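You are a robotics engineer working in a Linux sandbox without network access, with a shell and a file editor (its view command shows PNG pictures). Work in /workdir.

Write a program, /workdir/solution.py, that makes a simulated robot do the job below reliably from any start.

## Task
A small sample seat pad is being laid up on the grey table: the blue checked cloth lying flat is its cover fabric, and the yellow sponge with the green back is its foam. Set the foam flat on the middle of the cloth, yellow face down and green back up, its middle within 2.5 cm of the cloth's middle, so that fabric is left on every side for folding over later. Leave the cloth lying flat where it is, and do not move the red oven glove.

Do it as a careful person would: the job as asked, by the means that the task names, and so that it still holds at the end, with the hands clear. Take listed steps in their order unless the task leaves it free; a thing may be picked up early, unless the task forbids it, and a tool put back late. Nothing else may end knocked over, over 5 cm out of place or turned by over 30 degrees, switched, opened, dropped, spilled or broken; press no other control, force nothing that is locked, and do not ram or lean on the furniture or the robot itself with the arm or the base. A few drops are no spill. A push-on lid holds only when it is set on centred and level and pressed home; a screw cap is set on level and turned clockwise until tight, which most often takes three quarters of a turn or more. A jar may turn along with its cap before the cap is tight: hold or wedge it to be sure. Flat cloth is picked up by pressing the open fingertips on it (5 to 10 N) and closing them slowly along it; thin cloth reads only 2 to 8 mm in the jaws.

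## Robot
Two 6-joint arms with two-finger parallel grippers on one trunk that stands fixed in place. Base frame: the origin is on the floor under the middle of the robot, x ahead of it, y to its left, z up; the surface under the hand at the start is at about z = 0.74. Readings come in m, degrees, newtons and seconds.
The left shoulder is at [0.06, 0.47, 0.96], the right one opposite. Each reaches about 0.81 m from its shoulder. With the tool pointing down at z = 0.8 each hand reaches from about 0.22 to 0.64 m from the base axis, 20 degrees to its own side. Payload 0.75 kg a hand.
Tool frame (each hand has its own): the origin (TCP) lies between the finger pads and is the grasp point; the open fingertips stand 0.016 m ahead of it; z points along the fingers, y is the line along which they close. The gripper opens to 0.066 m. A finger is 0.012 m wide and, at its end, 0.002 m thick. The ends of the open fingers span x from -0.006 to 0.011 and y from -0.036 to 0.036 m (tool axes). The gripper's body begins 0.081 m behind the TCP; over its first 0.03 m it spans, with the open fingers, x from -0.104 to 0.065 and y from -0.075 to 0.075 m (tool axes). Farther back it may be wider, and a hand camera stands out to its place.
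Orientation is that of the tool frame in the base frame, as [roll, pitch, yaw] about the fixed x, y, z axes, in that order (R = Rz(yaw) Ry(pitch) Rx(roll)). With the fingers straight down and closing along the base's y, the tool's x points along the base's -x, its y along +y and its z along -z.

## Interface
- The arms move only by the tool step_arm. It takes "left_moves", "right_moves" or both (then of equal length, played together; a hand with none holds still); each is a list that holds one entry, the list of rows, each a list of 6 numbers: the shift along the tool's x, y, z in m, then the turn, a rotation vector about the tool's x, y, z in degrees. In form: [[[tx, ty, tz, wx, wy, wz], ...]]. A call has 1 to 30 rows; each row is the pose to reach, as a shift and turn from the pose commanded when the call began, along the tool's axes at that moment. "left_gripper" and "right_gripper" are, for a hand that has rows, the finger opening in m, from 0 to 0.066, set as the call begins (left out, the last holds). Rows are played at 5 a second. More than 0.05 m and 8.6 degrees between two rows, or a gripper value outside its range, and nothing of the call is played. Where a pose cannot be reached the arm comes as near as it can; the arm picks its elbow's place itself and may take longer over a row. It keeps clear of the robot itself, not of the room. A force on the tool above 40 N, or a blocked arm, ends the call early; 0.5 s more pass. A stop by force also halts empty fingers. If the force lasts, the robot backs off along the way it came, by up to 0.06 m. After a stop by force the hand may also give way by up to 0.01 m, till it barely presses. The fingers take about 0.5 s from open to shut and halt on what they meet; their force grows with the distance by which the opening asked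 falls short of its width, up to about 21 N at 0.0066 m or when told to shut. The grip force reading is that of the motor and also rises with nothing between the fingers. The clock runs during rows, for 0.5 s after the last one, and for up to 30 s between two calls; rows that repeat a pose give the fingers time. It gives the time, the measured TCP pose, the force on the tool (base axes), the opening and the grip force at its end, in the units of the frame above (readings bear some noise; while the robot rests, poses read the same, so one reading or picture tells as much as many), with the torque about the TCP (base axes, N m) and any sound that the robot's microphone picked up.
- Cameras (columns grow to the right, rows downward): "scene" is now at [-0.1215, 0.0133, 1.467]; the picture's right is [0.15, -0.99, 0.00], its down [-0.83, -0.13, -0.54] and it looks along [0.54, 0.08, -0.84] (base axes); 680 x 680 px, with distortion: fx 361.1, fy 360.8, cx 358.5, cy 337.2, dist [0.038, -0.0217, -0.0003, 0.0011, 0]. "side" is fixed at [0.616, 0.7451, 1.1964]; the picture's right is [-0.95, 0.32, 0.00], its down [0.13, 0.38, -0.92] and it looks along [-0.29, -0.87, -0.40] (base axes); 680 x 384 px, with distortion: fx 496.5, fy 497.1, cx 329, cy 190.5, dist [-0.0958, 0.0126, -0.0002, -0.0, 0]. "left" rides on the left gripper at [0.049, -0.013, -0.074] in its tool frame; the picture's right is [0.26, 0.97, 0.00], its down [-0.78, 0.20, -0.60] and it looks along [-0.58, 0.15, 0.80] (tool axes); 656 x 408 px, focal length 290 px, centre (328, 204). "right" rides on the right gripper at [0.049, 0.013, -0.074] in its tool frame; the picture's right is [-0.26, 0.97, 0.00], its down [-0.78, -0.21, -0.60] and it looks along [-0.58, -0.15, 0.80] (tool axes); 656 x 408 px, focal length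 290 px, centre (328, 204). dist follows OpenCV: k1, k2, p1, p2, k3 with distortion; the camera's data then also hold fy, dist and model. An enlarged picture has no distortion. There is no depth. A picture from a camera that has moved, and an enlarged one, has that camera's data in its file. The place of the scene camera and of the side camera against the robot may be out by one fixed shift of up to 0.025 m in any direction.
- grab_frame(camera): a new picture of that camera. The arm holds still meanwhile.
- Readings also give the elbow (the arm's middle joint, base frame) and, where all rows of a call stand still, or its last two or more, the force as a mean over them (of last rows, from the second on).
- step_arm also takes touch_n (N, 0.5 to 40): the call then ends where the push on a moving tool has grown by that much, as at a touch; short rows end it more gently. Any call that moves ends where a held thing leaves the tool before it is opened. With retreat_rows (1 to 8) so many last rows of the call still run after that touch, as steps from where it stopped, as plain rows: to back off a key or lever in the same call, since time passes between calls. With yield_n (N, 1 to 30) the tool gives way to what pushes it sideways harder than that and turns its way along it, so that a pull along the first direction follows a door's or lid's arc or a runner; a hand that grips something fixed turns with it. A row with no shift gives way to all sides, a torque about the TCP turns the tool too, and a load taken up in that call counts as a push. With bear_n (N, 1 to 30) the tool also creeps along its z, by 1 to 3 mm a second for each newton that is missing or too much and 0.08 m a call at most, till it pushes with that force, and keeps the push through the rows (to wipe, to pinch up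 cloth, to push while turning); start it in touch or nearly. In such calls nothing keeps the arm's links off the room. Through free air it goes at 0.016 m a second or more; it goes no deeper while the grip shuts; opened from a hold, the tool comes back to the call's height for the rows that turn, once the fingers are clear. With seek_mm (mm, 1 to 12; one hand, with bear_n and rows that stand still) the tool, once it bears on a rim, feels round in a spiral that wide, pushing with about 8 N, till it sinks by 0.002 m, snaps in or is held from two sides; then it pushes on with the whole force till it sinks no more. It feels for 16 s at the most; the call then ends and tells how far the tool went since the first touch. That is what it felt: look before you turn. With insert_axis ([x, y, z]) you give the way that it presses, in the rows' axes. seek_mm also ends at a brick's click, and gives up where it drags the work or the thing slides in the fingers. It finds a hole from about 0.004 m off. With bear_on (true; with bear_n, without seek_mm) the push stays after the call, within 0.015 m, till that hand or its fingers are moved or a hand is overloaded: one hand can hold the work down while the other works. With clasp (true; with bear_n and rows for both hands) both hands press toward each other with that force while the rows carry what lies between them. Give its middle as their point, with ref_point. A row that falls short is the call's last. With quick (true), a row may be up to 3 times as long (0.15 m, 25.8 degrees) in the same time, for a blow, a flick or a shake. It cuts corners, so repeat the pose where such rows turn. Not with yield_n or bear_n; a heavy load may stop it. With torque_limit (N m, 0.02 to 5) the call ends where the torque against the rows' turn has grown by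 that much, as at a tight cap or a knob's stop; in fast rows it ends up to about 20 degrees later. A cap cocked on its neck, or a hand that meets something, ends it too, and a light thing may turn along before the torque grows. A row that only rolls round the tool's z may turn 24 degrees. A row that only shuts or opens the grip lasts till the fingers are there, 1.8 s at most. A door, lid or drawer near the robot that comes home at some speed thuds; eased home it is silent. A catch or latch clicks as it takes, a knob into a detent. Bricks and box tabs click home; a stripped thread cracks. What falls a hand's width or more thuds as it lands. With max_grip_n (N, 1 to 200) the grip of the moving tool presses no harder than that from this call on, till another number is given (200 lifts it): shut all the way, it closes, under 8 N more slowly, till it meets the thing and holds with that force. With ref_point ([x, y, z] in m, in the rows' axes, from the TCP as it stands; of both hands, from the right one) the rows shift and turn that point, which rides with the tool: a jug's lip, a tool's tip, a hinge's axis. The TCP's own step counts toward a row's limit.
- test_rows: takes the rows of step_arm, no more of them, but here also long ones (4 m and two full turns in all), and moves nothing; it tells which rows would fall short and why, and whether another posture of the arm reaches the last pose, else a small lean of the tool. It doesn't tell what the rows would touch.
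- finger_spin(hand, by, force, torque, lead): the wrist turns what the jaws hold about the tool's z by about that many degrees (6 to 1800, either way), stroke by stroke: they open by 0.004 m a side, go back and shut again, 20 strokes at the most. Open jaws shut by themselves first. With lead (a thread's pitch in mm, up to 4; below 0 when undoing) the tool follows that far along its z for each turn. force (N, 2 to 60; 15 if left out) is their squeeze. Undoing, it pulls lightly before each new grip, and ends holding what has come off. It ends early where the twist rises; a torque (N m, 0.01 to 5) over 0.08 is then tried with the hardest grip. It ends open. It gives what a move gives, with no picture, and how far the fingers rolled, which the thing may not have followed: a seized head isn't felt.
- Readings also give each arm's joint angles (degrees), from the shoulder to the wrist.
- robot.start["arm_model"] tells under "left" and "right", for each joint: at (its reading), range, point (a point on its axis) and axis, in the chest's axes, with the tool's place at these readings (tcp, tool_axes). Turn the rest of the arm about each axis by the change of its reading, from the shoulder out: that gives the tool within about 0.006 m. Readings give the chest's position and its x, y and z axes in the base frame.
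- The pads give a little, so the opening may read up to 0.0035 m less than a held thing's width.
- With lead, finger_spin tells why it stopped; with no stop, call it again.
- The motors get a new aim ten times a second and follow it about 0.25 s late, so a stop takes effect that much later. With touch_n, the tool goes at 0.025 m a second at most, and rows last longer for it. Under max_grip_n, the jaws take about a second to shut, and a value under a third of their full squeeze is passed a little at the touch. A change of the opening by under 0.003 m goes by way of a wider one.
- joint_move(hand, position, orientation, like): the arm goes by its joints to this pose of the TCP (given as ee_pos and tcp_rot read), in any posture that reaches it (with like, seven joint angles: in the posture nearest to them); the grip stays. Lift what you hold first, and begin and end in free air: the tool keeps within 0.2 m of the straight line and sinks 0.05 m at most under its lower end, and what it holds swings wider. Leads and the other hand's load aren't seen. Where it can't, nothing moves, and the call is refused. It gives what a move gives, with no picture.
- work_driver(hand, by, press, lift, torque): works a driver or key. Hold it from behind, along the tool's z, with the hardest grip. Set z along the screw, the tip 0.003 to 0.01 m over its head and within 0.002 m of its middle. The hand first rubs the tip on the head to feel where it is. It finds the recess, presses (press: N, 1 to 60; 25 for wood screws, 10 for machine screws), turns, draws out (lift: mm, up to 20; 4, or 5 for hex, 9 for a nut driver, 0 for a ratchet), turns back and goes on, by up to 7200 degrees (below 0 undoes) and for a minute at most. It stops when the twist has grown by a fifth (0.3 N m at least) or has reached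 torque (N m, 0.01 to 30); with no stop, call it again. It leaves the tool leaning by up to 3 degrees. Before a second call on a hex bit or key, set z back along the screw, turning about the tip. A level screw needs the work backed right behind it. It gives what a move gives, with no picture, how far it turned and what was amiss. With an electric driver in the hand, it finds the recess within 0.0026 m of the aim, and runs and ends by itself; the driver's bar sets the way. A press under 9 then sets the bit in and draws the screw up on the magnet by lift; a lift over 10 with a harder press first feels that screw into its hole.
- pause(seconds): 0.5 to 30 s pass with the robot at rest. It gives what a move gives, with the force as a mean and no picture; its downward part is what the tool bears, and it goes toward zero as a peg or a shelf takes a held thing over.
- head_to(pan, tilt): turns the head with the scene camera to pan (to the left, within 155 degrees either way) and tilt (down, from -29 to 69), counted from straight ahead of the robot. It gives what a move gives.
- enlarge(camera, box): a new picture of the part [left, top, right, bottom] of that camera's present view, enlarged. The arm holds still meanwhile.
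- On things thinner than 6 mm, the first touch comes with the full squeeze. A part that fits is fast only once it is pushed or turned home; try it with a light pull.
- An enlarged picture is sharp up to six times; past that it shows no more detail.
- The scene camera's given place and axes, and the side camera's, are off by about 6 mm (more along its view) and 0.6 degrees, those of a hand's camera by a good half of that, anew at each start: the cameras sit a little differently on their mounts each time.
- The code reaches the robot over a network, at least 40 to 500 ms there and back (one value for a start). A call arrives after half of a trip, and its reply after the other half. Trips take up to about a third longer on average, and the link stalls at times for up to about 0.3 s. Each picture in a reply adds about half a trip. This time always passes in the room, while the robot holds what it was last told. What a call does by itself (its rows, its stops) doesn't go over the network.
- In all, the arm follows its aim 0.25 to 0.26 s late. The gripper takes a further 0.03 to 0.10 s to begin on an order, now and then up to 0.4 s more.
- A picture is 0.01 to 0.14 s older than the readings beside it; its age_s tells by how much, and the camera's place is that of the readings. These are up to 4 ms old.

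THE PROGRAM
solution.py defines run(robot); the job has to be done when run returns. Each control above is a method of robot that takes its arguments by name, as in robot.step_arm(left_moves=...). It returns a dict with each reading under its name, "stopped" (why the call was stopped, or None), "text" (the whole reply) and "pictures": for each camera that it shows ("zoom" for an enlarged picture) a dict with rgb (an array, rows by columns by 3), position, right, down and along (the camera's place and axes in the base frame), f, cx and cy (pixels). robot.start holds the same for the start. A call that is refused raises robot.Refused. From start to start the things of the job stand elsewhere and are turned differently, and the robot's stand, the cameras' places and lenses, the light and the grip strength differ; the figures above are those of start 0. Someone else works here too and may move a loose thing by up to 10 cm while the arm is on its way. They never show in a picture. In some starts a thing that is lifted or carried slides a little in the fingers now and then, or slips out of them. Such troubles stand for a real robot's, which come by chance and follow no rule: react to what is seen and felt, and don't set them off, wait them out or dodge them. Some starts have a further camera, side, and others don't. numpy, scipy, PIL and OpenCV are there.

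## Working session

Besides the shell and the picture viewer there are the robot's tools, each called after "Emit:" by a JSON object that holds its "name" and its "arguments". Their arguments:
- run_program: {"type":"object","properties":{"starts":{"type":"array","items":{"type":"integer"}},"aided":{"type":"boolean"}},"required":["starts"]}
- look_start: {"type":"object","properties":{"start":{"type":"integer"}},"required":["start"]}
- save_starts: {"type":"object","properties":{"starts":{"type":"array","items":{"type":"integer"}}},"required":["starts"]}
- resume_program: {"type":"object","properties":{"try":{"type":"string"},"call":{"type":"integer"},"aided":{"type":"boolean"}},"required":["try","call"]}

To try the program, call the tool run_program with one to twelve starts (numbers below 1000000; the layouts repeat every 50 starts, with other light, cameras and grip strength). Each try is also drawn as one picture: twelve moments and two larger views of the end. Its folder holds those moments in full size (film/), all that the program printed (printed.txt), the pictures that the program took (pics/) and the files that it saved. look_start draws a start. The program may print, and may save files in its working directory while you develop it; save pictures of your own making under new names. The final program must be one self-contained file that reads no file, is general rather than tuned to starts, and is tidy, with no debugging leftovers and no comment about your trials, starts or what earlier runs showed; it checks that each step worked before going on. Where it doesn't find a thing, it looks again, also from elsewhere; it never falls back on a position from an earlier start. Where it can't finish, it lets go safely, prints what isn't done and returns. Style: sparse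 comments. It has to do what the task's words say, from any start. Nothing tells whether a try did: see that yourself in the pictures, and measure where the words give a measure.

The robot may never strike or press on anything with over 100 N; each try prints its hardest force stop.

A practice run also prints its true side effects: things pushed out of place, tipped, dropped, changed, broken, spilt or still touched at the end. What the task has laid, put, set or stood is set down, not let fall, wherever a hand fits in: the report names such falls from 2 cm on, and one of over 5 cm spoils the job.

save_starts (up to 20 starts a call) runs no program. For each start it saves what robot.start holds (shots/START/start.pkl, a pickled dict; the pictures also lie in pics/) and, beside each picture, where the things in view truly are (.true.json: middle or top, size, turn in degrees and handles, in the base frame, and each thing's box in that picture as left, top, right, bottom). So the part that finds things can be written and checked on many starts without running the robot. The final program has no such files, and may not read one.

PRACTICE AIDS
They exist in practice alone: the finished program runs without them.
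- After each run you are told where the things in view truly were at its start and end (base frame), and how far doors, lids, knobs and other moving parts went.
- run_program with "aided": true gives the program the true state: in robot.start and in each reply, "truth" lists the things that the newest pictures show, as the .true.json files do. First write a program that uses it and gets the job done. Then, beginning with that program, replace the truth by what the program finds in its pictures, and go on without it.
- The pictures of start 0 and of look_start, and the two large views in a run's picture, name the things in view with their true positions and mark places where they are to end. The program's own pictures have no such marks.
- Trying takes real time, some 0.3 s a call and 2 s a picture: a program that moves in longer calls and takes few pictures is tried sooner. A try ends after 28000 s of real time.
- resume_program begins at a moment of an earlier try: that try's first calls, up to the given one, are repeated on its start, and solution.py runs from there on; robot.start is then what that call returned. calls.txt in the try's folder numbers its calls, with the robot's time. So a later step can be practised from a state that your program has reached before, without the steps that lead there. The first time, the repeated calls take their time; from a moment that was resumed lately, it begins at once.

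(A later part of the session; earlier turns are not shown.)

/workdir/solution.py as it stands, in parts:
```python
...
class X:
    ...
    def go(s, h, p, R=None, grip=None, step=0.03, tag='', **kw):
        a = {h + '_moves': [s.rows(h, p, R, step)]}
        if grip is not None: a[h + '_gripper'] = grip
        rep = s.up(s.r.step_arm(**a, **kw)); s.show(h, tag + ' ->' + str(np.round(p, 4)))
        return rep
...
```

View /workdir/dev/m.jpg

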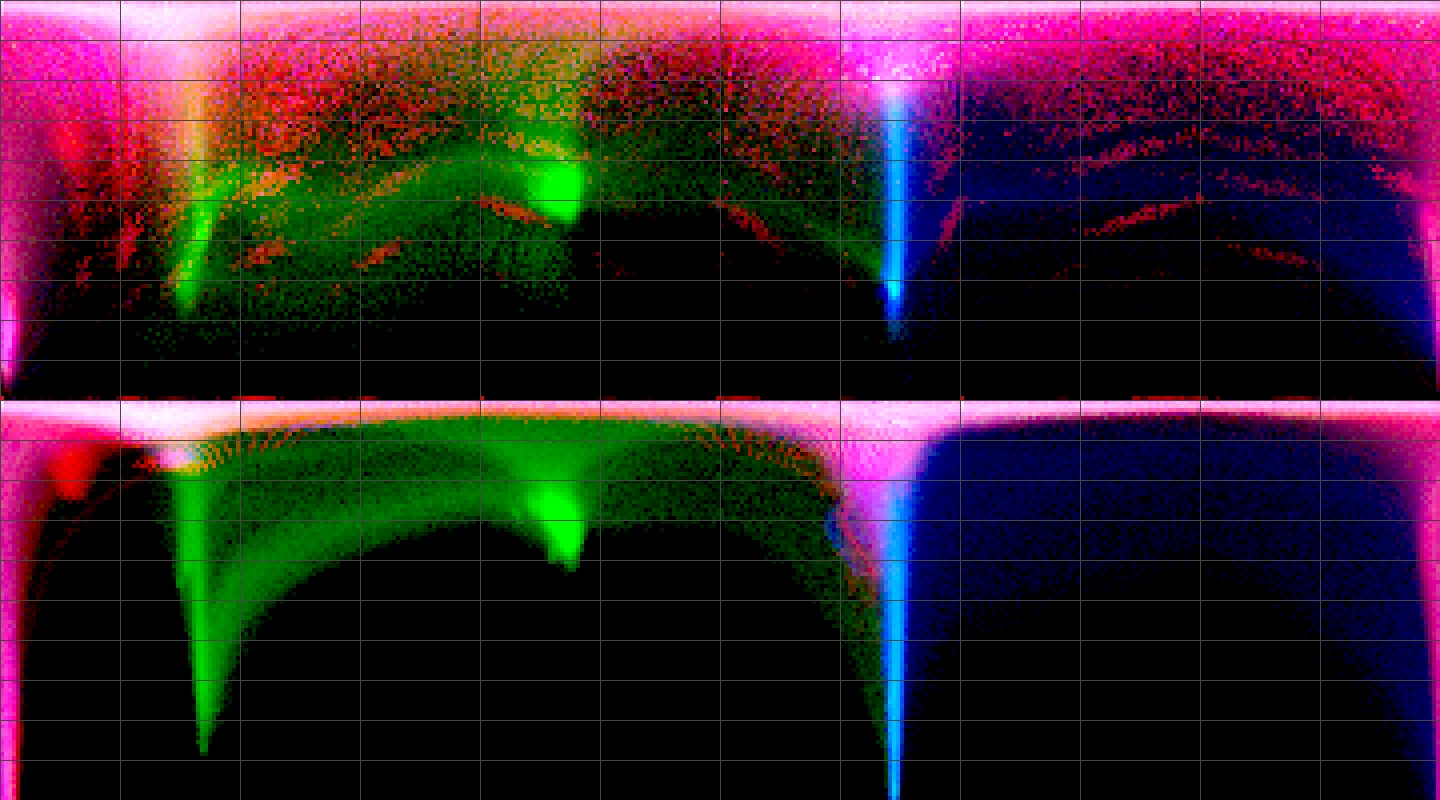

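```bash
cd /workdir && cat > dev/p1_see.py <<'E'
"""Set the foam (a sponge), green back up, on the middle of the checked cloth."""
from dataclasses import dataclass, replace

import cv2
import numpy as np
from scipy import ndimage
from scipy.optimize import least_squares
from scipy.spatial.transform import Rotation

TABLE_Z = 0.74
CLOTH_HALF = np.array([0.165, 0.115])
CLOTH_THICK = 0.006
FOAM_HALF = np.array([0.045, 0.030])
FOAM_THICK = 0.030
FOAM_BACK = 0.007
FOAM_CORNER = 0.008
OPEN = 0.066
TIP = np.array([0.004, 0.0, 0.016])
UP = np.array([0.0, 0.0, 1.0])

# Maps are views from above of this part of the room; rows run along y, columns along x.
MAP_FROM = np.array([0.05, -0.60])
MAP_TO = np.array([0.90, 0.70])
CELL = 0.002
GRID = np.stack(np.meshgrid(*(np.arange(a, b, CELL) for a, b in zip(MAP_FROM, MAP_TO))), -1)


class Unfinished(Exception):
    pass


def unit(degrees):
    return np.array([np.cos(np.radians(degrees)), np.sin(np.radians(degrees))])


def bearing(vector):
    return float(np.degrees(np.arctan2(vector[1], vector[0])))


def wrap(degrees, period=360):
    return (degrees + period / 2) % period - period / 2


def turn(vector):
    return Rotation.from_rotvec(vector, degrees=True).as_matrix()


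def turn_vector(matrix):
    return Rotation.from_matrix(matrix).as_rotvec(degrees=True)


def at_height(xy, z):
    xy = np.asarray(xy, float)
    return np.concatenate([xy, np.broadcast_to(z, xy.shape[:-1])[..., None]], -1)


def morph(mask, operation, radius):
    kernel = cv2.getStructuringElement(cv2.MORPH_ELLIPSE, (2 * round(radius) + 1,) * 2)
    return cv2.morphologyEx(mask.astype(np.uint8), operation, kernel) > 0


def grow(mask, radius):
    return morph(mask, cv2.MORPH_DILATE, radius)


def largest(mask):
    labels, count = ndimage.label(mask)
    return labels == 1 + np.bincount(labels.ravel())[1:].argmax() if count else mask


def rim(mask):
    return mask & ~ndimage.binary_erosion(mask, border_value=1)


def outside(excess):
    """Signed distance from a box, given how far a point lies beyond each of its faces."""
    return np.linalg.norm(np.maximum(excess, 0), axis=-1) + np.minimum(excess.max(-1), 0)


@dataclass
class Slab:
    """A level, oblong thing; yaw is the bearing of its long side."""
    xy: np.ndarray
    yaw: float
    half: np.ndarray
    top: float

    def local(self, xy):
        return (xy - self.xy) @ np.array([unit(self.yaw), unit(self.yaw + 90)]).T

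    def world(self, local):
        return self.xy + local @ np.array([unit(self.yaw), unit(self.yaw + 90)])

    def distance(self, xy, corner=0.0):
        return outside(np.abs(self.local(xy)) - self.half + corner) - corner

    def points(self, margin=0.0):
        steps = np.linspace(-1, 1, 15)
        return self.world(np.stack(np.meshgrid(steps, steps), -1).reshape(-1, 2) * (self.half + margin))


class View:
    """A picture with its camera's geometry, sorted by colour."""

    def __init__(self, picture):
        self.origin = np.array(picture["position"], float)
        self.axes = np.array([picture[key] for key in ("right", "down", "along")], float).T
        self.lens = np.array([[picture["f"], 0, picture["cx"] - 0.5],
                              [0, picture.get("fy", picture["f"]), picture["cy"] - 0.5], [0, 0, 1]])
        self.rgb = np.ascontiguousarray(picture["rgb"], np.uint8)
        if picture.get("dist") is not None:
            self.rgb = cv2.undistort(self.rgb, self.lens, np.array(picture["dist"], float))
        self.sort_colours()

    def sort_colours(self):
        image = cv2.GaussianBlur(self.rgb.astype(np.float32), (0, 0), 0.8)
        some = image[::4, ::4].reshape(-1, 3)
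        low = some.min(1)
        pale = some[(low >= 0.5 * some.max(1)) & (low >= 0.6 * np.percentile(low, 95))]
        image /= np.median(pale if len(pale) else some, 0) + 1
        hue, saturation, self.value = cv2.split(cv2.cvtColor(image, cv2.COLOR_RGB2HSV))
        r, g, b = cv2.split(image)

        def colour(middle, spread, least_saturation, least_chroma, strength):
            core = ((abs(wrap(hue - middle)) < spread) & (saturation > least_saturation)
                    & (saturation * self.value > least_chroma))
            core = morph(core, cv2.MORPH_OPEN, 1)
            nearby = cv2.blur(strength * core, (9, 9)) / (cv2.blur(np.float32(core), (9, 9)) + 1e-6)
            return grow(core, 3) & (strength > 0.5 * nearby)

        self.green = colour(130, 35, 0.28, 0.03, g - np.maximum(r, b))
        self.yellow = colour(50, 12, 0.36, 0.12, np.minimum(r, g) - b)
        self.blue = colour(223, 12, 0.45, 0.15, b - np.maximum(r, g))
        self.red = colour(0, 12, 0.6, 0.15, r - np.maximum(g, b))
        self.dark = (self.value < 0.42) & ~(self.green | self.yellow | self.blue | self.red)

    def pixels(self, points):
        seen = (points - self.origin) @ self.axes @ self.lens.T
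        return seen[..., :2] / np.maximum(seen[..., 2:], 1e-6)

    def rays(self, pixels):
        rays = at_height(pixels, 1.0) @ np.linalg.inv(self.lens).T @ self.axes.T
        return rays / np.linalg.norm(rays, axis=-1, keepdims=True)

    def sample(self, image, points, beyond=0.0):
        pixels = self.pixels(points)
        return ndimage.map_coordinates(np.float32(image), [pixels[..., 1], pixels[..., 0]], order=1, cval=beyond)

    def map(self, mask, z, beyond=0.0):
        return self.sample(mask, at_height(GRID, z), beyond) > 0.5

    def cloth_map(self, z):
        return largest(morph(self.map(self.blue, z), cv2.MORPH_CLOSE, 0.016 / CELL))


def find_cloth(view):
    z = TABLE_Z + CLOTH_THICK
    mask = ndimage.binary_fill_holes(view.cloth_map(z))
    if mask.sum() * CELL ** 2 < 2 * CLOTH_HALF.prod():
        return None
    unseen = grow(morph(view.map(view.dark, z, 1.0), cv2.MORPH_OPEN, 4), 6)
    hull = cv2.convexHull(np.argwhere(mask)[:, ::-1].astype(np.int32))
    edge = rim(cv2.fillConvexPoly(np.zeros(mask.shape, np.uint8), hull, 1) > 0)
    edge = GRID[edge & grow(mask, 2) & ~unseen & ~grow(view.map(view.red, z), 10)]
    if len(edge) < 50:
        return None
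    middle, _, yaw = cv2.minAreaRect(np.float32(GRID[mask] * 1000))
    fits = [least_squares(lambda q: Slab(q[:2], q[2], CLOTH_HALF, z).distance(edge),
                          [middle[0] / 1000, middle[1] / 1000, guess],
                          x_scale=[0.01, 0.01, 3], loss="soft_l1", f_scale=0.005) for guess in (yaw, yaw + 90)]
    best = min(fits, key=lambda fit: fit.cost).x
    return Slab(best[:2], wrap(best[2], 180), CLOTH_HALF, z)


def find_foam(view):
    """Search a view from afar for the foam, which may lie partly under the cloth."""
    top = TABLE_Z + FOAM_THICK
    green, yellow = view.map(view.green, top), view.map(view.yellow, top)
    seen = largest(grow(green | yellow, 3)) & (green | yellow)
    if seen.sum() < 30:
        return None
    open_table = ~(seen | view.cloth_map(top) | morph(view.map(view.dark, top, 1.0), cv2.MORPH_OPEN, 4))
    row, column = np.argwhere(seen).mean(0).astype(int)
    near = np.s_[max(row - 80, 0):row + 80, max(column - 80, 0):column + 80]
    on_back = np.float32(2.0 * green - yellow - open_table)[near]
    on_side = np.float32(2.0 * yellow + green - open_table)[near]
    slant = (view.origin[:2] - GRID[row, column]) * FOAM_THICK / (view.origin[2] - TABLE_Z)
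    patch = np.stack(np.meshgrid(*[np.arange(-45, 46) * CELL] * 2), -1)
    best, foam = -np.inf, None
    for yaw in range(0, 180, 5):
        layers = [Slab(slant * k, yaw, FOAM_HALF, top).distance(patch, FOAM_CORNER) < 0 for k in (0, 0.5, 1)]
        score = (cv2.filter2D(on_back, -1, np.float32(layers[0]))
                 + cv2.filter2D(on_side, -1, np.float32((layers[1] | layers[2]) & ~layers[0])))
        if score.max() > best:
            best = score.max()
            foam = Slab(GRID[near].reshape(-1, 2)[score.argmax()], yaw, FOAM_HALF, top)
    return fit_foam(view, foam)[0]


def ray_gaps(origin, rays, foam, depth):
    """By how much each ray misses the foam's top `depth` metres; negative where it runs through them."""
    def gap(lengths):
        points = origin + rays[:, None] * lengths[..., None]
        excess = np.stack([foam.distance(points[..., :2], FOAM_CORNER),
                           abs(points[..., 2] - foam.top + depth / 2) - depth / 2], -1)
        return outside(excess + 0.002) - 0.002

    lengths = (rays @ (at_height(foam.xy, foam.top) - origin))[:, None]
    for span in (0.06, 0.015, 0.004, 0.001):
        tried = lengths + np.linspace(-span, span, 9)
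        gaps = gap(tried)
        lengths = np.take_along_axis(tried, gaps.argmin(1)[:, None], 1)
    return gaps.min(1)


def fit_foam(view, guess, pivot=None):
    """Fit the foam's shape to its outline.

    For a hand camera, pivot is the TCP: the foam's height and the hand's unread lean about it are fitted too.
    Returns the foam and the lean, or None twice.
    """
    green = ndimage.binary_fill_holes(view.green)
    whole = morph(green | view.yellow, cv2.MORPH_CLOSE, 3)
    whole = ndimage.binary_fill_holes(largest(grow(whole, 5)) & whole)
    outlines = []
    for mask, depth in ((green & whole, FOAM_BACK), (whole, FOAM_THICK)):
        pixels = np.argwhere(rim(mask))[:, ::-1]
        if len(pixels) > 20:
            outlines.append((view.rays(pixels[::1 + len(pixels) // 90 * 2]), depth))
    if not outlines:
        return None, None
    centre = view.origin if pivot is None else pivot
    freedom = np.array([0.03, 0.03, 5.0] + ([0.0] * 3 if pivot is None else [0.004, 2.5, 2.5]))

    def model(q):
        q = q * freedom
        return Slab(guess.xy + q[:2], guess.yaw + q[2], FOAM_HALF, guess.top + q[3]), turn([q[4], q[5], 0])

    def gaps(q):
        foam, lean = model(q)
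        origin = centre + lean @ (view.origin - centre)
        return np.concatenate([ray_gaps(origin, rays @ lean.T, foam, depth) for rays, depth in outlines])

    def misfit(q, blur):
        # An outline well inside the shape is only the edge of something in front of it.
        gap = gaps(q) / blur
        return np.r_[gap / np.sqrt(1 + np.where(gap < 0, gap ** 2, gap / 2)), q]

    q = np.zeros(6)
    for blur in (0.004, 0.001):
        q = least_squares(misfit, q, args=(blur,), max_nfev=15, xtol=1e-3, ftol=1e-3).x
    gap = gaps(q)
    if np.mean(gap > 0.004) > 0.1 or np.mean(abs(gap) < 0.002) < 0.25:
        return None, None
    return model(q)


def bare_share(view, foam):
    """The share of the foam's back that shows."""
    return float(view.sample(view.green, at_height(foam.points(-0.004), foam.top)).mean())


def camera_shift(view, position, axes):
    """How far a hand camera sits from its given place (tool axes), going by the open fingertips in its view."""
    brightness = np.log(view.value + 0.1)
    shifts = np.stack(np.meshgrid(*[np.arange(-32, 32.1, 0.5)] * 2), -1).reshape(-1, 1, 2)
    camera_side = np.sign((view.origin - position) @ axes[:, 1])
    tips, found = [], []
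    for side in (-1, 1):
        ridge = (0.0225, -0.021) if side == camera_side else (0.0157, -0.0106)
        outline = np.array([[x, side * OPEN / 2, z] for x, z in (ridge, (0.0088, 0.016), (0, 0.016), (-0.004, -0.008))])
        outline = position + outline @ axes.T
        corners = view.pixels(outline)
        edge, normals = [], []
        for a, b in zip(corners, corners[1:]):
            normal = unit(bearing(b - a) + 90)
            edge.extend(np.linspace(a, b, 14)[1:-1])
            normals.extend([1.5 * normal * np.sign(normal @ (a - corners.mean(0)))] * 12)
        outer, inner = (ndimage.map_coordinates(brightness, (shifts + edge + way * np.array(normals)).T[::-1],
                                                order=1, mode="nearest") for way in (1, -1))
        score = np.sqrt(np.maximum(outer - inner, 0)).mean(0)
        if score.max() < 0.5:
            return None
        tips.append(outline[1:3].mean(0))
        found.append(view.pixels(tips[-1]) + shifts[score.argmax(), 0])
    return least_squares(lambda q: np.r_[(view.pixels(np.array(tips) - axes @ q) - found).ravel(), q / 0.004],
                         np.zeros(3), x_scale=0.001).x
E
cat > dev/t1.py <<'E'
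import sys,pickle,glob,json,time
sys.path.insert(0,'dev')
from p1_see import *
np.set_printoptions(precision=1,suppress=True,linewidth=200)
ss=sorted(int(p.split('/')[1]) for p in glob.glob('shots/*/start.pkl'))
E=[]
for s in ss:
    d=pickle.load(open(f'shots/{s}/start.pkl','rb'))
    t={x['name']:x for x in json.load(open(f'shots/{s}/pics/000_scene.true.json'))['things']}
    t0=time.time();v=View(d['pictures']['scene']);c=find_cloth(v);t1=time.time();f=find_foam(v);t2=time.time()
    ec=(c.xy-t['tea towel']['centre'][:2])*1000
    sh=[camera_shift(View(d['pictures'][h]),np.array(d[h+'_ee_pos']),Rotation.from_euler('xyz',d[h+'_tcp_rot'],degrees=True).as_matrix()) for h in('left','right')]
    o=f'{s} cloth {ec} {c.yaw:.1f}'
    if f is not None:
        ef=(f.xy-t['sponge']['centre'][:2])*1000 if 'sponge' in t else f.xy*1000
        o+=f' foam {ef} {f.yaw:.1f} bare {bare_share(v,f):.2f} rel {ec-ef}';E.append(ec-ef)
    print(o,[None if a is None else list(map(float,(a*1000).round(1))) for a in sh],f'{t1-t0:.2f} {t2-t1:.2f} {time.time()-t2:.2f}')
print(np.median(E,0),np.std(E,0))
E
python3 dev/t1.py
```

```text
0 cloth [-10.   -2.4] 0.6 foam [ -3.5 -10.1] 89.3 bare 1.00 rel [-6.5  7.7] [[0.7, -3.7, -2.9], [2.3, 4.4, -2.4]] 0.14 0.31 0.25
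1 cloth [-33.3   3. ] 0.0 foam [-26.3  -7.6] 89.7 bare 1.00 rel [-7.  10.5] [[7.2, 0.2, -8.4], [-0.2, 1.0, -5.5]] 0.10 0.29 0.25
2 cloth [-12.5  12.1] 0.1 foam [-18.7   6.8] 89.9 bare 0.00 rel [6.2 5.3] [[2.7, -4.0, -3.3], [2.5, -0.1, -2.7]] 0.10 0.28 0.26
3 cloth [-1.3  5.2] -0.1 foam [ 0.7 -3.1] 90.1 bare 1.00 rel [-2.   8.3] [[2.9, -2.6, -0.8], [1.3, 0.6, -0.5]] 0.10 0.29 0.28
4 cloth [-16.6  10.7] -0.2 foam [-18.2   4.3] 89.7 bare 1.00 rel [1.6 6.4] [[-1.6, -1.0, -0.3], [-0.8, -0.5, 4.3]] 0.10 0.29 0.26
5 cloth [-12.6   4.3] 0.4 foam [-5.2 -0.9] 89.1 bare 1.00 rel [-7.4  5.2] [[3.0, -1.6, 2.5], [-1.7, 1.6, 0.2]] 0.10 0.29 0.24
6 cloth [-27.9  23.1] 0.2 foam [-23.1  15.6] 90.1 bare 0.46 rel [-4.8  7.5] [[2.8, 0.3, -5.3], [6.2, -0.1, -5.6]] 0.09 0.33 0.26
7 cloth [-1.1 -2.3] -0.6 foam [-8.5 -9.3] 91.1 bare 0.35 rel [7.4 7. ] [[-0.6, -1.1, -0.5], [-3.1, -3.0, 1.9]] 0.10 0.31 0.25
8 cloth [-22.2  19.3] -0.8 foam [-25.3  11.5] 84.6 bare 0.84 rel [3.  7.8] [[-0.4, 1.9, 1.1], [-7.3, 2.5, 5.3]] 0.10 0.32 0.27
9 cloth [-16.3  15. ] 0.3 foam [-13.8   7. ] 89.6 bare 1.00 rel [-2.5  8. ] [[-1.2, 3.7, 3.1], [3.2, -0.6, -0.5]] 0.10 0.31 0.28
10 cloth [-22.1 -11.7] 0.1 foam [-17.8 -16.6] 87.9 bare 0.20 rel [-4.3  5. ] [[-0.3, -1.2, -1.1], [-2.1, -0.0, -0.9]] 0.10 0.30 0.26
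11 cloth [-20.5   7.6] -0.3 foam [-14.1  -0.3] 89.6 bare 1.00 rel [-6.4  8. ] [[1.4, 0.2, -2.8], [0.1, -2.5, -3.1]] 0.11 0.31 0.27
12 cloth [-8.4 -5.8] -0.0 foam [-7.2 -8.5] 90.1 bare 1.00 rel [-1.1  2.7] [[0.4, -0.7, 0.2], [0.7, -0.5, 6.1]] 0.11 0.33 0.32
13 cloth [-8.5 -7. ] -0.0 foam [  0.2 -13.7] 89.8 bare 1.00 rel [-8.7  6.7] [[-0.0, -2.0, -5.2], [6.3, 0.6, -7.7]] 0.11 0.32 0.27
14 cloth [8.7 2.3] -1.8 foam [2.6 0.1] 89.9 bare 0.79 rel [6.1 2.2] [[0.2, -1.2, 1.9], [3.6, 2.8, 0.7]] 0.10 0.30 0.28
15 cloth [ 2.9 -6.1] 0.1 foam [  8.8 -11.4] 89.4 bare 1.00 rel [-5.9  5.4] [[0.2, -2.5, -3.6], [2.4, -3.5, -2.0]] 0.11 0.31 0.28
16 cloth [-16.5   1.5] -0.6 foam [-14.1  -2.7] 92.4 bare 1.00 rel [-2.4  4.2] [[6.6, 1.7, -1.2], [0.7, -2.5, 0.2]] 0.11 0.32 0.28
17 cloth [-17.9   2. ] -0.2 foam [-16.5  -3.7] 90.2 bare 1.00 rel [-1.5  5.6] [[-0.9, -0.4, -2.3], [0.8, 1.4, -3.8]] 0.10 0.30 0.28
18 cloth [3.4 8.3] 2.8 [[3.7, -0.8, 2.3], [-2.0, 0.4, 3.0]] 0.11 0.03 0.31
19 cloth [-13.5  -3. ] 1.9 foam [-11.3 -15.3] 89.6 bare 1.00 rel [-2.2 12.2] [[-0.9, 1.6, 3.6], [-1.3, 1.8, 1.5]] 0.11 0.33 0.30
20 cloth [-23.9   9.1] 1.2 foam [-23.7  -0.2] 90.6 bare 1.00 rel [-0.2  9.4] [[-0.0, 4.0, -2.4], [7.6, 1.3, -8.6]] 0.11 0.31 0.28
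21 cloth [31.6 -3.4] 0.3 foam [ 7.7 -8.4] 90.9 bare 1.00 rel [24.  5.] [[-1.6, 3.0, 1.9], [-3.1, -3.3, 2.3]] 0.11 0.31 0.28
22 cloth [-19.3  15.2] 0.9 foam [-18.8   8.5] 90.6 bare 1.00 rel [-0.5  6.7] [[0.5, -1.7, -0.1], [2.6, 1.7, 1.6]] 0.11 0.32 0.28
23 cloth [6.1 5.3] 1.0 foam [ 7.4 -1.7] 89.7 bare 1.00 rel [-1.3  7. ] [[0.2, 3.0, 1.4], [1.4, -0.4, -1.5]] 0.10 0.30 0.28
24 cloth [-14.1  11.2] 0.2 foam [-13.7   6.4] 90.0 bare 1.00 rel [-0.4  4.8] [[2.9, -0.7, -5.5], [-1.3, -1.9, 2.3]] 0.10 0.30 0.26
25 cloth [ -1.1 -10.9] 44.3 [[-2.9, 3.6, 0.1], [-0.5, -1.2, 2.2]] 0.11 0.03 0.25
26 cloth [ 8.2 -4. ] 0.5 foam [ 3.2 -8.7] 89.4 bare 1.00 rel [5.  4.7] [[-3.9, 2.0, 3.5], [0.3, -4.6, 4.7]] 0.10 0.31 0.29
27 cloth [-7.4 13. ] 0.2 foam [-6.   7.3] 90.0 bare 1.00 rel [-1.4  5.7] [[0.8, 0.2, -0.1], [-2.2, -0.3, -0.2]] 0.10 0.31 0.30
28 cloth [-1.4 22.6] -0.9 foam [-5.  16.4] 89.7 bare 0.31 rel [3.6 6.2] [[0.1, -2.8, 3.3], [5.3, -0.2, -3.8]] 0.10 0.34 0.29
29 cloth [-1.1 -7.3] 0.8 foam [  1.9 -13.5] 89.9 bare 1.00 rel [-3.   6.2] [[-1.2, 0.3, -2.1], [3.1, 0.1, -0.5]] 0.10 0.30 0.28
30 cloth [-9.4  9. ] 0.1 foam [-3.9  3.6] 90.2 bare 1.00 rel [-5.6  5.4] [[-0.7, 2.1, 0.2], [2.2, -0.3, -0.4]] 0.10 0.31 0.27
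31 cloth [-10.9  16.8] 0.7 foam [-7.2 11. ] 89.1 bare 1.00 rel [-3.7  5.8] [[-4.8, 5.1, 4.6], [-4.1, -1.2, 2.7]] 0.11 0.30 0.27
32 cloth [-6.6 -5.7] 2.7 [[1.5, -2.9, 3.1], [0.0, 1.9, -1.1]] 0.10 0.03 0.23
33 cloth [ -9.3 -14.8] -0.2 foam [ -5.9 -18.3] 89.3 bare 1.00 rel [-3.4  3.5] [[-1.0, 1.3, 2.5], [-3.1, -1.7, 2.0]] 0.10 0.30 0.29
34 cloth [-12.3   0.4] 0.3 foam [-8.6 -3.8] 90.0 bare 1.00 rel [-3.7  4.2] [[1.1, -4.2, 3.4], [-3.7, 1.0, 2.5]] 0.11 0.31 0.30
35 cloth [-9.1  8.7] -0.5 foam [-10.    1.8] 89.3 bare 1.00 rel [0.9 6.9] [[-1.5, -1.4, 2.9], [-1.7, 0.4, 0.7]] 0.10 0.31 0.27
36 cloth [ 3.5 20.2] 0.9 foam [-1.4 10.7] 89.9 bare 1.00 rel [5.  9.5] [[3.6, -4.8, -3.0], [3.0, 0.3, 0.5]] 0.10 0.32 0.29
37 cloth [ 3.3 10.3] 0.5 foam [5.8 4.4] 90.8 bare 1.00 rel [-2.5  5.9] [[-3.1, 1.0, 0.4], [-1.6, -0.7, -6.5]] 0.11 0.31 0.26
38 cloth [-21.4   4.4] 1.7 foam [-19.2 -12.2] 89.7 bare 1.00 rel [-2.2 16.6] [[-2.6, -1.0, -0.7], [1.0, -0.5, -3.7]] 0.10 0.33 0.28
39 cloth [10.3 -3.4] 0.3 foam [10.  -6.5] 89.1 bare 1.00 rel [0.3 3.1] [[-0.2, 0.7, -1.5], [4.0, 2.8, -2.8]] 0.11 0.30 0.29
40 cloth [2.6 3.6] -0.1 foam [ 7.5 -3.1] 89.9 bare 1.00 rel [-4.9  6.7] [[-1.1, 0.1, 1.1], [3.8, -1.5, -4.1]] 0.11 0.29 0.28
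41 cloth [-12.8  12.7] 0.0 foam [-13.1   3.5] 90.2 bare 1.00 rel [0.2 9.2] [[2.5, 1.1, 0.9], [0.5, 0.8, -0.5]] 0.11 0.31 0.29
42 cloth [-0.1 15. ] 0.5 foam [-2.   9.9] 90.7 bare 1.00 rel [1.9 5.2] [[-3.3, -2.6, 4.8], [-4.2, -2.8, 4.0]] 0.10 0.30 0.29
43 cloth [12.1  8.6] 1.0 foam [7.8 3.2] 90.3 bare 1.00 rel [4.3 5.4] [[-1.0, 0.7, 2.1], [2.2, 5.2, -2.9]] 0.11 0.32 0.29
44 cloth [-15.8  16.8] 0.8 foam [-8.7 11. ] 89.8 bare 1.00 rel [-7.2  5.8] [[-2.4, 2.7, 3.2], [0.1, 3.8, -3.2]] 0.11 0.31 0.29
45 cloth [-15.1  24.4] 0.2 foam [-10.3  17.8] 88.6 bare 1.00 rel [-4.8  6.6] [[-3.3, 2.7, 0.5], [-0.0, 2.5, 5.3]] 0.10 0.31 0.29
46 cloth [0.1 4.5] -0.4 foam [-8.6 -1.6] 89.0 bare 0.12 rel [8.7 6.1] [[-1.7, 2.7, -2.5], [0.2, 0.8, 1.3]] 0.11 0.34 0.29
47 cloth [0.2 5.3] 0.4 foam [-2.5 -0.7] 90.0 bare 1.00 rel [2.7 5.9] [[0.2, 2.4, -3.5], [0.5, -0.1, -1.4]] 0.11 0.31 0.28
48 cloth [-20.3  21.5] 0.0 foam [-11.2  10.3] 89.1 bare 1.00 rel [-9.2 11.3] [[1.5, 1.4, -0.6], [-1.3, -5.1, 3.1]] 0.11 0.33 0.30
49 cloth [-21.2  16.7] 0.3 foam [-19.   9.] 87.3 bare 0.82 rel [-2.2  7.7] [[-5.3, 2.2, 8.5], [6.4, 3.2, -5.0]] 0.12 0.36 0.30
52 cloth [24.8  5.4] -0.3 foam [13.4  1. ] 90.7 bare 0.00 rel [11.4  4.4] [[-2.4, 4.3, 0.7], [5.8, 0.9, -5.1]] 0.10 0.33 0.28
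60 cloth [-0.6 -3.6] 0.1 foam [ 2.5 -9.2] 88.5 bare 0.20 rel [-3.1  5.6] [[-1.7, 2.9, 9.0], [-4.5, -0.8, 0.7]] 0.10 0.33 0.29
68 cloth [15.3  1.4] 2.8 [[-3.6, 0.0, 1.7], [0.1, 4.2, -1.4]] 0.10 0.03 0.26
75 cloth [-26.4   8.5] 44.7 [[1.6, 1.1, 1.3], [-1.6, 1.3, 0.7]] 0.10 0.03 0.24
78 cloth [-16.   17.2] 0.4 foam [-26.4   9.1] 90.0 bare 0.30 rel [10.4  8. ] [[3.2, -1.2, 4.2], [5.9, -2.5, -0.5]] 0.10 0.32 0.28
82 cloth [6.2 3.8] 2.8 [[1.8, -1.9, 0.9], [2.1, -1.0, -3.7]] 0.10 0.03 0.28
102 cloth [ 9.7 19. ] -0.6 foam [ 1.  15.1] 89.4 bare 0.00 rel [8.7 3.9] [[3.1, 5.7, 4.1], [0.4, 0.6, 1.0]] 0.11 0.31 0.29
118 cloth [  9.6 -11.4] 3.0 [[-1.7, 4.4, 0.4], [-0.9, -1.3, 1.6]] 0.11 0.03 0.29
125 cloth [-19.6  -0.7] 44.6 [[-3.9, 1.3, -1.2], [0.1, -0.6, -0.5]] 0.10 0.03 0.28
132 cloth [-15.5 -13.4] 3.1 [[0.6, 0.5, 3.0], [6.4, 2.3, -5.6]] 0.10 0.03 0.28
[-1.5  6.1] [6.  2.5]
```

```bash
cd /workdir && cat > dev/p2_arm.py <<'E'


def tool_axes(facing, tilt):
    """Fingers down, the hand camera toward the bearing `facing`, the wrist leaning that way by `tilt`."""
    return Rotation.from_euler("ZXY", [facing, 180, -tilt], degrees=True).as_matrix()


def tool_pose(point, facing, tilt, part=PAD):
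    """The TCP's pose that brings that part of the fingers to the point."""
    axes = tool_axes(facing, tilt)
    return point - axes @ part, axes


class Arm:
    UPPER, FORE, HAND = 0.306, 0.300, 0.200
    LOWEST_ELBOW = 9.0

    def __init__(self, robot, readings, name):
        self.robot, self.readings, self.name = robot, readings, name
        self.shoulder = np.add(readings["chest position"], readings["arm_model"][name]["point"][1])
        self.side = np.sign(self.shoulder[1])
        self.parked = np.array([0.33, 0.38 * self.side, 0.98]), tool_axes(110 * self.side, 0)
        self.lean = np.eye(3)
        self.camera_shift = None

    @property
    def position(self):
        return np.array(self.readings[f"{self.name}_ee_pos"], float)

    @property
    def read_axes(self):
        return Rotation.from_euler("xyz", self.readings[f"{self.name}_tcp_rot"], degrees=True).as_matrix()

    @property
    def axes(self):
        return self.lean @ self.read_axes

    @property
    def opening(self):
        return self.readings[f"{self.name}_gripper_width"]

    def place_of(self, part):
        return self.position + self.axes @ part

    def reaches(self, position, axes, spare=0.025):
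        wrist = position - self.HAND * axes[:, 2] - self.shoulder
        span = np.array([np.hypot(*wrist[:2]), wrist[2]])
        stretch = np.linalg.norm(span - self.UPPER * unit(max(self.LOWEST_ELBOW, bearing(span))))
        roll = wrap(bearing(axes[:, 0]) - bearing(-wrist))
        return stretch < self.FORE - spare and span[0] > 0.2 and wrist[0] > 0.15 and abs(roll) < 125

    def rows(self, position, axes, speed):
        shift = self.read_axes.T @ (position - self.position)
        twist = turn_vector(self.axes.T @ axes)
        count = int(np.clip(np.ceil(max(np.linalg.norm(shift) * 5 / speed, np.linalg.norm(twist) / 8)), 1, 29))
        return [(np.r_[shift, twist] * (i + 1) / count).tolist() for i in range(count)]

    def play(self, rows, opening=None, **options):
        if opening is not None:
            options[f"{self.name}_gripper"] = opening
        self.readings.update(self.robot.step_arm(**{f"{self.name}_moves": [rows]}, **options))
        return not self.readings["stopped"]

    def move(self, position, axes=None, speed=0.15, within=None, **options):
        """Move straight; with `within`, make up for what the soft joints leave short. False after a stop."""
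        axes = self.axes if axes is None else axes
        for _ in range(4):
            if not self.play(self.rows(position, axes, speed), **options):
                return False
            if within is None or np.linalg.norm(position - self.position) < within:
                break
        return True

    def rise(self, z, speed=0.15):
        if self.position[2] < z - 0.015:
            self.move(at_height(self.position[:2], z + 0.01), speed=speed, within=0.025)

    def set_fingers(self, opening, rows=3):
        self.play([[0.0] * 6] * rows, opening)

    def look(self):
        view = View(self.robot.grab_frame(camera=self.name)["pictures"][self.name])
        if self.camera_shift is None and self.opening > OPEN - 0.001:
            self.camera_shift = camera_shift(view, self.position, self.read_axes)
        if self.camera_shift is not None:
            view.origin += self.read_axes @ self.camera_shift
        return view

    def see_foam(self, guess):
        foam, lean = fit_foam(self.look(), guess, self.position)
        if foam is not None:
            self.lean = turn((turn_vector(self.lean) + turn_vector(lean)) / 2)
        return foam
E
sed -i 's/^TIP = .*/&\nPAD = np.array([0.004, 0.0, 0.006])/' dev/p1_see.py
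cat > dev/spy.py <<'E'


# ---------------- dev only ----------------
import pickle as _pk, time as _time
np.set_printoptions(precision=4, suppress=True, linewidth=220)


class Spy:
    def __init__(s, robot):
        s.r = robot; s.start = robot.start; s.Refused = robot.Refused; s.n = 0; s.truth = {}; s.last = {k: v for k, v in robot.start.items() if k != 'pictures'}
        s.note(robot.start)
    def note(s, rep):
        for x in rep.get('truth') or []: s.truth[x['name']] = x
    def tr(s):
        o = ''
        if 'sponge' in s.truth:
            t = s.truth['sponge']; c = np.array(t['corners']); e = max((c[1] - c[0], c[2] - c[1]), key=lambda v: np.hypot(*v[:2]))
            o += f" | S{t['centre']} yaw{bearing(e) % 180:.0f} top{t['top_z']}"
        if 'tea towel' in s.truth:
            t = s.truth['tea towel']; o += f" C{t['centre']} top{t['top_z']} open{t['lies_open']}"
        return o
    def peek(s, p, half=0.12, cam='side'):
        pic = s.start['pictures'][cam]; v = View.__new__(View)
        d = np.array(p) - pic['position']; z = d @ pic['along']; u = np.array([d @ pic['right'], d @ pic['down']]) / z * pic['f'] + [pic['cx'], pic['cy']]; h = half / z * pic['f']
        H, W = pic['rgb'].shape[:2]
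        try: s.enlarge(camera=cam, box=[int(max(0, u[0] - h)), int(max(0, u[1] - h * H / W)), int(min(W, u[0] + h)), int(min(H, u[1] + h * H / W))])
        except Exception as e: print('peek', e)
    def __getattr__(s, name):
        f = getattr(s.r, name)
        def g(**kw):
            s.n += 1
            rep = f(**kw); s.note(rep); s.last.update({k: v for k, v in rep.items() if k != 'pictures'})
            o = f"  #{s.n} {name}"
            if name == 'step_arm':
                o = f"  #{s.n} t{rep['time_s']}"
                for h in ('left', 'right'):
                    if h + '_moves' in kw:
                        o += f" {h[0]} n{len(kw[h + '_moves'][0])} p{rep[h + '_ee_pos']} r{rep[h + '_tcp_rot']} F{rep[h + '_ft_force']} w{rep[h + '_gripper_width']} g{rep[h + '_gripper_force']}"
            if rep.get('pictures'):
                _pk.dump(dict(s.last, pictures=rep['pictures']), open(f"c{s.n:03d}_{kw.get('camera')}.pkl", 'wb')); o += ' ' + str(kw.get('camera'))
            print((o + s.tr()).replace(', ', ','), rep['stopped'] or '')
            return rep
        return g


def _trace(owner, name, args=False):
    f = owner[name] if isinstance(owner, dict) else getattr(owner, name)
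    def fmt(r):
        if isinstance(r, Slab): return f"<{r.xy} yaw{r.yaw:.1f} top{r.top:.4f}>"
        if isinstance(r, tuple): return '(' + ' '.join(map(fmt, r)) + ')'
        if isinstance(r, np.ndarray) and r.shape == (3, 3): return 'rv' + str(turn_vector(r).round(1))
        if isinstance(r, np.ndarray) and r.size > 12: return 'arr'
        if isinstance(r, Arm): return r.name
        if isinstance(r, float): return f"{r:.4f}"
        return str(r) if r is None or isinstance(r, (int, bool, np.bool_, np.ndarray, str)) else type(r).__name__
    def g(*a, **k):
        if args: print('>>', name, fmt(a))
        r = f(*a, **k); print('  =', name, fmt(r)); return r
    if isinstance(owner, dict): owner[name] = g
    else: setattr(owner, name, g)


for _n in ('find_cloth', 'fit_foam', 'camera_shift', 'bare_share'):
    _trace(globals(), _n)
E
cat > dev/e2.py <<'E'


def run(robot):
    robot = Spy(robot); rd = dict(robot.start); arm = Arm(robot, rd, 'left')
    foam = Slab(np.array(robot.truth['sponge']['centre'][:2]), 90, FOAM_HALF, .77)
    tilt = 0 if foam.xy[0] < .35 else 25
    first = True
    for off in (0.003, 0.006):
        def pose(c): return tool_pose(at_height(foam.world(np.array([0, off])), foam.top - .011 + c), foam.yaw, tilt)
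        arm.move(*pose(.10 if first else .08))
        for c in (0.065, .04, .03, .028) if first else (.045, .03, .028):
            arm.move(*pose(c), speed=.08)
            foam = arm.see_foam(foam) or foam
            print('     tip err', foam.local(arm.place_of(TIP)[:2]), 'clear', arm.place_of(TIP)[2] - foam.top, 'rot', turn_vector(arm.axes.T @ pose(0)[1]))
        first = False
        arm.move(*pose(0), speed=.025)
        f2 = arm.see_foam(foam)
        print('     tip err', foam.local(arm.place_of(TIP)[:2]), 'clear', arm.place_of(TIP)[2] - foam.top)
        robot.peek(arm.position)
    arm.rise(.85)
E
cat dev/p1_see.py dev/p2_arm.py dev/spy.py dev/e2.py > solution.py
```

```text
(no output)
```

Emit:
{"name": "run_program", "arguments": {"starts": [9,1,20], "aided": true}}

```text
start 9: the program ran to its end; ended at 22 s after 23 calls; force stops 0; side effects: none; picture: runs/006_start9/film.png
truly, at the start (base frame, m): sponge middle [0.32, 0.162, 0.756]; staff table top [0.48, -0.225, 0.74], turned 90.0 degrees; tea towel middle [0.42, -0.152, 0.743], its own corners [[0.587, -0.266, 0.741], [0.585, -0.261, 0.743], [0.578, -0.262, 0.744], [0.574, -0.262, 0.746]], 26% lying open; oven glove middle [0.674, 0.129, 0.754], turned 90.0 degrees
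truly, at the end (base frame, m): sponge middle [0.31, 0.172, 0.756]; staff table top [0.48, -0.225, 0.74], turned 90.0 degrees; tea towel middle [0.42, -0.152, 0.743], its own corners [[0.587, -0.266, 0.741], [0.585, -0.261, 0.743], [0.578, -0.262, 0.744], [0.574, -0.262, 0.746]], 26% lying open; oven glove middle [0.674, 0.129, 0.754], turned 90.0 degrees
1 g0.1 | S[0.321,0.162,0.757] yaw90 top0.776 C[0.42,-0.152,0.743] top0.756 open0.26 
  #11 grab_frame left | S[0.321,0.162,0.757] yaw90 top0.776 C[0.42,-0.152,0.743] top0.756 open0.26 
  = fit_foam (<[0.3195 0.1619] yaw91.1 top0.7790> rv[ 0.7 -2.9  0. ])
     tip err [-0.0011  0.001 ] clear -0.018317213199358306
  #12 enlarge side | S[0.321,0.162,0.757] yaw90 top0.776 C[0.42,-0.152,0.743] top0.756 open0.26 
  #13 t13.4 l n3 p[0.3033,0.1641,0.8326] r[-177.7,-1.8,91.4] F[-0.6,-0.9,-10.5] w0.0661 g0.1 | S[0.314,0.168,0.756] yaw92 top0.772 C[0.42,-0.152,0.743] top0.756 open0.26 
  #14 t14.5 l n2 p[0.313,0.1539,0.8335] r[-179.8,1.4,91.1] F[-3.5,2.0,3.2] w0.0661 g0.0 | S[0.314,0.168,0.756] yaw92 top0.772 C[0.42,-0.152,0.743] top0.756 open0.26 
  #15 grab_frame left | S[0.314,0.168,0.756] yaw92 top0.772 C[0.42,-0.152,0.743] top0.756 open0.26 
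  = fit_foam (<[0.3114 0.169 ] yaw92.6 top0.7829> rv[1.7 0.4 0. ])
     tip err [-0.0113 -0.0011] clear 0.0345882055995006 rot [ 0.0941  0.3266 -1.4601]
  #16 t16.1 l n2 p[0.3081,0.1614,0.8135] r[179.9,2.0,92.0] F[0.9,-2.3,6.4] w0.0661 g0.1 | S[0.314,0.168,0.756] yaw92 top0.772 C[0.42,-0.152,0.743] top0.756 open0.26 
  #17 grab_frame left | S[0.314,0.168,0.756] yaw92 top0.772 C[0.42,-0.152,0.743] top0.756 open0.26 
  = fit_foam (<[0.3105 0.1678] yaw92.6 top0.7805> rv[0.2 0.9 0. ])
     tip err [-0.0026  0.0027] clear 0.016901743146127912 rot [-0.2025  1.3601 -0.5505]
  #18 t17.4 l n1 p[0.3063,0.1653,0.8027] r[179.9,0.8,93.0] F[1.4,0.0,5.1] w0.0661 g0.1 | S[0.314,0.168,0.756] yaw92 top0.772 C[0.42,-0.152,0.743] top0.756 open0.26 
  #19 grab_frame left | S[0.314,0.168,0.756] yaw92 top0.772 C[0.42,-0.152,0.743] top0.756 open0.26 
  = fit_foam (<[0.3104 0.1681] yaw92.6 top0.7799> rv[0.5 1.  0. ])
     tip err [0.0014 0.0044] clear 0.0067824072791442536 rot [-0.513   0.2167  0.4204]
  #20 t19.8 l n6 p[0.3074,0.1625,0.7782] r[179.1,0.8,92.6] F[3.8,-1.3,9.0] w0.0661 g0.1 | S[0.315,0.168,0.757] yaw91 top0.776 C[0.42,-0.152,0.743] top0.756 open0.26 
  #21 grab_frame left | S[0.315,0.168,0.757] yaw91 top0.776 C[0.42,-0.152,0.743] top0.756 open0.26 
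  = fit_foam (<[0.3125 0.1677] yaw92.0 top0.7790> rv[ 0.5 -2.1  0. ])
     tip err [-0.0015  0.0028] clear -0.01771929313823284
  #22 enlarge side | S[0.315,0.168,0.757] yaw91 top0.776 C[0.42,-0.152,0.743] top0.756 open0.26 
  #23 t21.9 l n3 p[0.3002,0.1706,0.8388] r[-179.3,-1.4,92.5] F[0.9,-0.6,-9.4] w0.0661 g0.1 | S[0.31,0.172,0.756] yaw92 top0.772 C[0.42,-0.152,0.743] top0.756 open0.26

start 1: the program ran to its end; ended at 25 s after 23 calls; force stops 0; side effects: none; picture: runs/006_start1/film.png
truly, at the start (base frame, m): sponge middle [0.411, 0.243, 0.756]; staff table top [0.43, -0.175, 0.74], turned 90.0 degrees; tea towel middle [0.37, -0.102, 0.743], its own corners [[0.537, -0.216, 0.741], [0.535, -0.211, 0.743], [0.529, -0.212, 0.744], [0.524, -0.212, 0.746]], 26% lying open; oven glove middle [0.568, 0.125, 0.754], turned 90.0 degrees
truly, at the end (base frame, m): sponge middle [0.399, 0.245, 0.756]; staff table top [0.43, -0.175, 0.74], turned 90.0 degrees; tea towel middle [0.37, -0.102, 0.743], its own corners [[0.537, -0.216, 0.741], [0.535, -0.211, 0.743], [0.529, -0.212, 0.744], [0.524, -0.212, 0.746]], 26% lying open; oven glove middle [0.568, 0.125, 0.754], turned 90.0 degrees
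3,0.243,0.759] yaw90 top0.779 C[0.37,-0.102,0.743] top0.756 open0.26 
  #11 grab_frame left | S[0.413,0.243,0.759] yaw90 top0.779 C[0.37,-0.102,0.743] top0.756 open0.26 
  = fit_foam (<[0.4027 0.2534] yaw87.8 top0.7800> rv[-7.2 -4.   0. ])
     tip err [-0.0044 -0.0008] clear -0.016852376769788124
  #12 enlarge side | S[0.413,0.243,0.759] yaw90 top0.78 C[0.37,-0.102,0.743] top0.756 open0.26 
  #13 t15.1 l n3 p[0.3931,0.2497,0.8307] r[-176.4,19.1,86.4] F[-2.5,2.3,-8.8] w0.0659 g0.1 | S[0.404,0.244,0.756] yaw93 top0.772 C[0.37,-0.102,0.743] top0.756 open0.26 
  #14 t16.3 l n2 p[0.4051,0.2447,0.8317] r[179.9,20.4,85.5] F[-2.4,2.4,5.4] w0.0659 g0.0 | S[0.404,0.244,0.756] yaw93 top0.772 C[0.37,-0.102,0.743] top0.756 open0.26 
  #15 grab_frame left | S[0.404,0.244,0.756] yaw93 top0.772 C[0.37,-0.102,0.743] top0.756 open0.26 
  = fit_foam (<[0.402  0.2528] yaw87.5 top0.7759> rv[-1.8  1.1  0. ])
     tip err [-0.0108 -0.0034] clear 0.03952868989168701 rot [-0.5019 -1.1653 -1.9082]
  #16 t18.1 l n2 p[0.3977,0.2483,0.8042] r[179.3,21.8,86.5] F[4.2,-3.6,5.3] w0.0659 g0.1 | S[0.404,0.244,0.756] yaw93 top0.772 C[0.37,-0.102,0.743] top0.756 open0.26 
  #17 grab_frame left | S[0.404,0.244,0.756] yaw93 top0.772 C[0.37,-0.102,0.743] top0.756 open0.26 
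  = fit_foam (<[0.3989 0.2487] yaw87.4 top0.7738> rv[-3.4  2.   0. ])
     tip err [-0.0037  0.0013] clear 0.014175809298331732 rot [-0.4027  0.2832 -0.4853]
  #18 t19.8 l n1 p[0.3939,0.2499,0.7974] r[179.2,21.8,87.6] F[5.4,-1.1,5.5] w0.0659 g0.0 | S[0.404,0.244,0.756] yaw93 top0.772 C[0.37,-0.102,0.743] top0.756 open0.26 
  #19 grab_frame left | S[0.404,0.244,0.756] yaw93 top0.772 C[0.37,-0.102,0.743] top0.756 open0.26 
  = fit_foam (<[0.3984 0.2486] yaw87.3 top0.7736> rv[-3.3  1.7  0. ])
     tip err [-0.0021  0.0046] clear 0.0076126363132575925 rot [-0.2175  0.2336  0.7151]
  #20 t22.3 l n6 p[0.3941,0.2481,0.7725] r[178.3,21.3,86.9] F[2.1,0.9,9.5] w0.0659 g0.1 | S[0.405,0.244,0.757] yaw92 top0.776 C[0.37,-0.102,0.743] top0.756 open0.26 
  #21 grab_frame left | S[0.405,0.244,0.757] yaw92 top0.777 C[0.37,-0.102,0.743] top0.756 open0.26 
  = fit_foam (<[0.4012 0.2476] yaw87.2 top0.7742> rv[-3.3 -3.5  0. ])
     tip err [-0.0037  0.0034] clear -0.017302276583754828
  #22 enlarge side | S[0.405,0.244,0.757] yaw92 top0.776 C[0.37,-0.102,0.743] top0.756 open0.26 
  #23 t24.8 l n3 p[0.3849,0.2511,0.8398] r[-178.8,20.3,87.8] F[-2.8,1.6,-9.4] w0.0659 g0.1 | S[0.399,0.245,0.756] yaw93 top0.772 C[0.37,-0.102,0.743] top0.756 open0.26

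start 20: the program ran to its end; ended at 19 s after 23 calls; force stops 0; side effects: none; picture: runs/006_start20/film.png
truly, at the start (base frame, m): sponge middle [0.358, 0.178, 0.756]; staff table top [0.43, -0.175, 0.74], turned 90.0 degrees; tea towel middle [0.37, -0.102, 0.743], its own corners [[0.537, -0.216, 0.741], [0.535, -0.211, 0.743], [0.528, -0.212, 0.744], [0.524, -0.212, 0.746]], 26% lying open; oven glove middle [0.568, 0.237, 0.754], turned 90.0 degrees
truly, at the end (base frame, m): sponge middle [0.345, 0.182, 0.756]; staff table top [0.43, -0.175, 0.74], turned 90.0 degrees; tea towel middle [0.37, -0.102, 0.743], its own corners [[0.537, -0.216, 0.741], [0.535, -0.211, 0.743], [0.528, -0.212, 0.744], [0.524, -0.212, 0.746]], 26% lying open; oven glove middle [0.568, 0.237, 0.754], turned 90.0 degrees
58,0.178,0.757] yaw89 top0.776 C[0.37,-0.102,0.743] top0.756 open0.26 
  #11 grab_frame left | S[0.358,0.178,0.758] yaw89 top0.776 C[0.37,-0.102,0.743] top0.756 open0.26 
  = fit_foam (<[0.3573 0.1824] yaw92.9 top0.7756> rv[-2.2 -3.9  0. ])
     tip err [-0.0047  0.0013] clear -0.018733372346428023
  #12 enlarge side | S[0.358,0.178,0.757] yaw89 top0.776 C[0.37,-0.102,0.743] top0.756 open0.26 
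  #13 t11.6 l n3 p[0.3422,0.1845,0.8326] r[-176.3,20.9,94.5] F[-1.2,0.9,-9.9] w0.0661 g0.1 | S[0.348,0.18,0.756] yaw98 top0.772 C[0.37,-0.102,0.743] top0.756 open0.26 
  #14 t12.6 l n2 p[0.3547,0.1762,0.8347] r[179.9,23.9,92.8] F[-1.5,-0.7,5.9] w0.0661 g0.0 | S[0.348,0.18,0.756] yaw98 top0.772 C[0.37,-0.102,0.743] top0.756 open0.26 
  #15 grab_frame left | S[0.348,0.18,0.756] yaw98 top0.772 C[0.37,-0.102,0.743] top0.756 open0.26 
  = fit_foam (<[0.3465 0.1851] yaw100.0 top0.7783> rv[-0.3  0.5  0. ])
     tip err [-0.0133 -0.0063] clear 0.04018589903688552 rot [-2.5215  0.1308 -6.7589]
  #16 t14.1 l n3 p[0.3434,0.1821,0.805] r[-180.0,24.1,100.4] F[3.0,0.4,5.7] w0.0661 g0.2 | S[0.348,0.18,0.756] yaw98 top0.772 C[0.37,-0.102,0.743] top0.756 open0.26 
  #17 grab_frame left | S[0.348,0.18,0.756] yaw98 top0.772 C[0.37,-0.102,0.743] top0.756 open0.26 
  = fit_foam (<[0.3452 0.1836] yaw100.4 top0.7764> rv[-1.8  0.7  0. ])
     tip err [-0.0045  0.0022] clear 0.012467824375727132 rot [-0.3475  0.5558  0.1279]
  #18 t15.1 l n1 p[0.3396,0.1811,0.8003] r[179.9,23.6,100.5] F[1.6,-0.3,4.8] w0.0661 g0.0 | S[0.348,0.18,0.756] yaw98 top0.772 C[0.37,-0.102,0.743] top0.756 open0.26 
  #19 grab_frame left | S[0.348,0.18,0.756] yaw98 top0.772 C[0.37,-0.102,0.743] top0.756 open0.26 
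  = fit_foam (<[0.3451 0.1837] yaw100.3 top0.7761> rv[-1.6  0.3  0. ])
     tip err [-0.0048  0.006 ] clear 0.008060635877661926 rot [-0.2598  0.0994  0.4162]
  #20 t17.2 l n6 p[0.3413,0.1807,0.7745] r[179.1,24.0,100.3] F[1.6,1.6,8.2] w0.0661 g0.1 | S[0.349,0.18,0.757] yaw97 top0.778 C[0.37,-0.102,0.743] top0.756 open0.26 
  #21 grab_frame left | S[0.349,0.18,0.757] yaw97 top0.778 C[0.37,-0.102,0.743] top0.756 open0.26 
  = fit_foam (<[0.3481 0.1838] yaw99.6 top0.7758> rv[-1.5 -4.3  0. ])
     tip err [-0.0057  0.0035] clear -0.017677703149233226
  #22 enlarge side | S[0.349,0.18,0.757] yaw97 top0.778 C[0.37,-0.102,0.743] top0.756 open0.26 
  #23 t18.8 l n3 p[0.3337,0.1858,0.8405] r[-179.1,21.9,100.5] F[-1.0,-0.3,-8.5] w0.0661 g0.0 | S[0.345,0.182,0.756] yaw100 top0.772 C[0.37,-0.102,0.743] top0.756 open0.26
```

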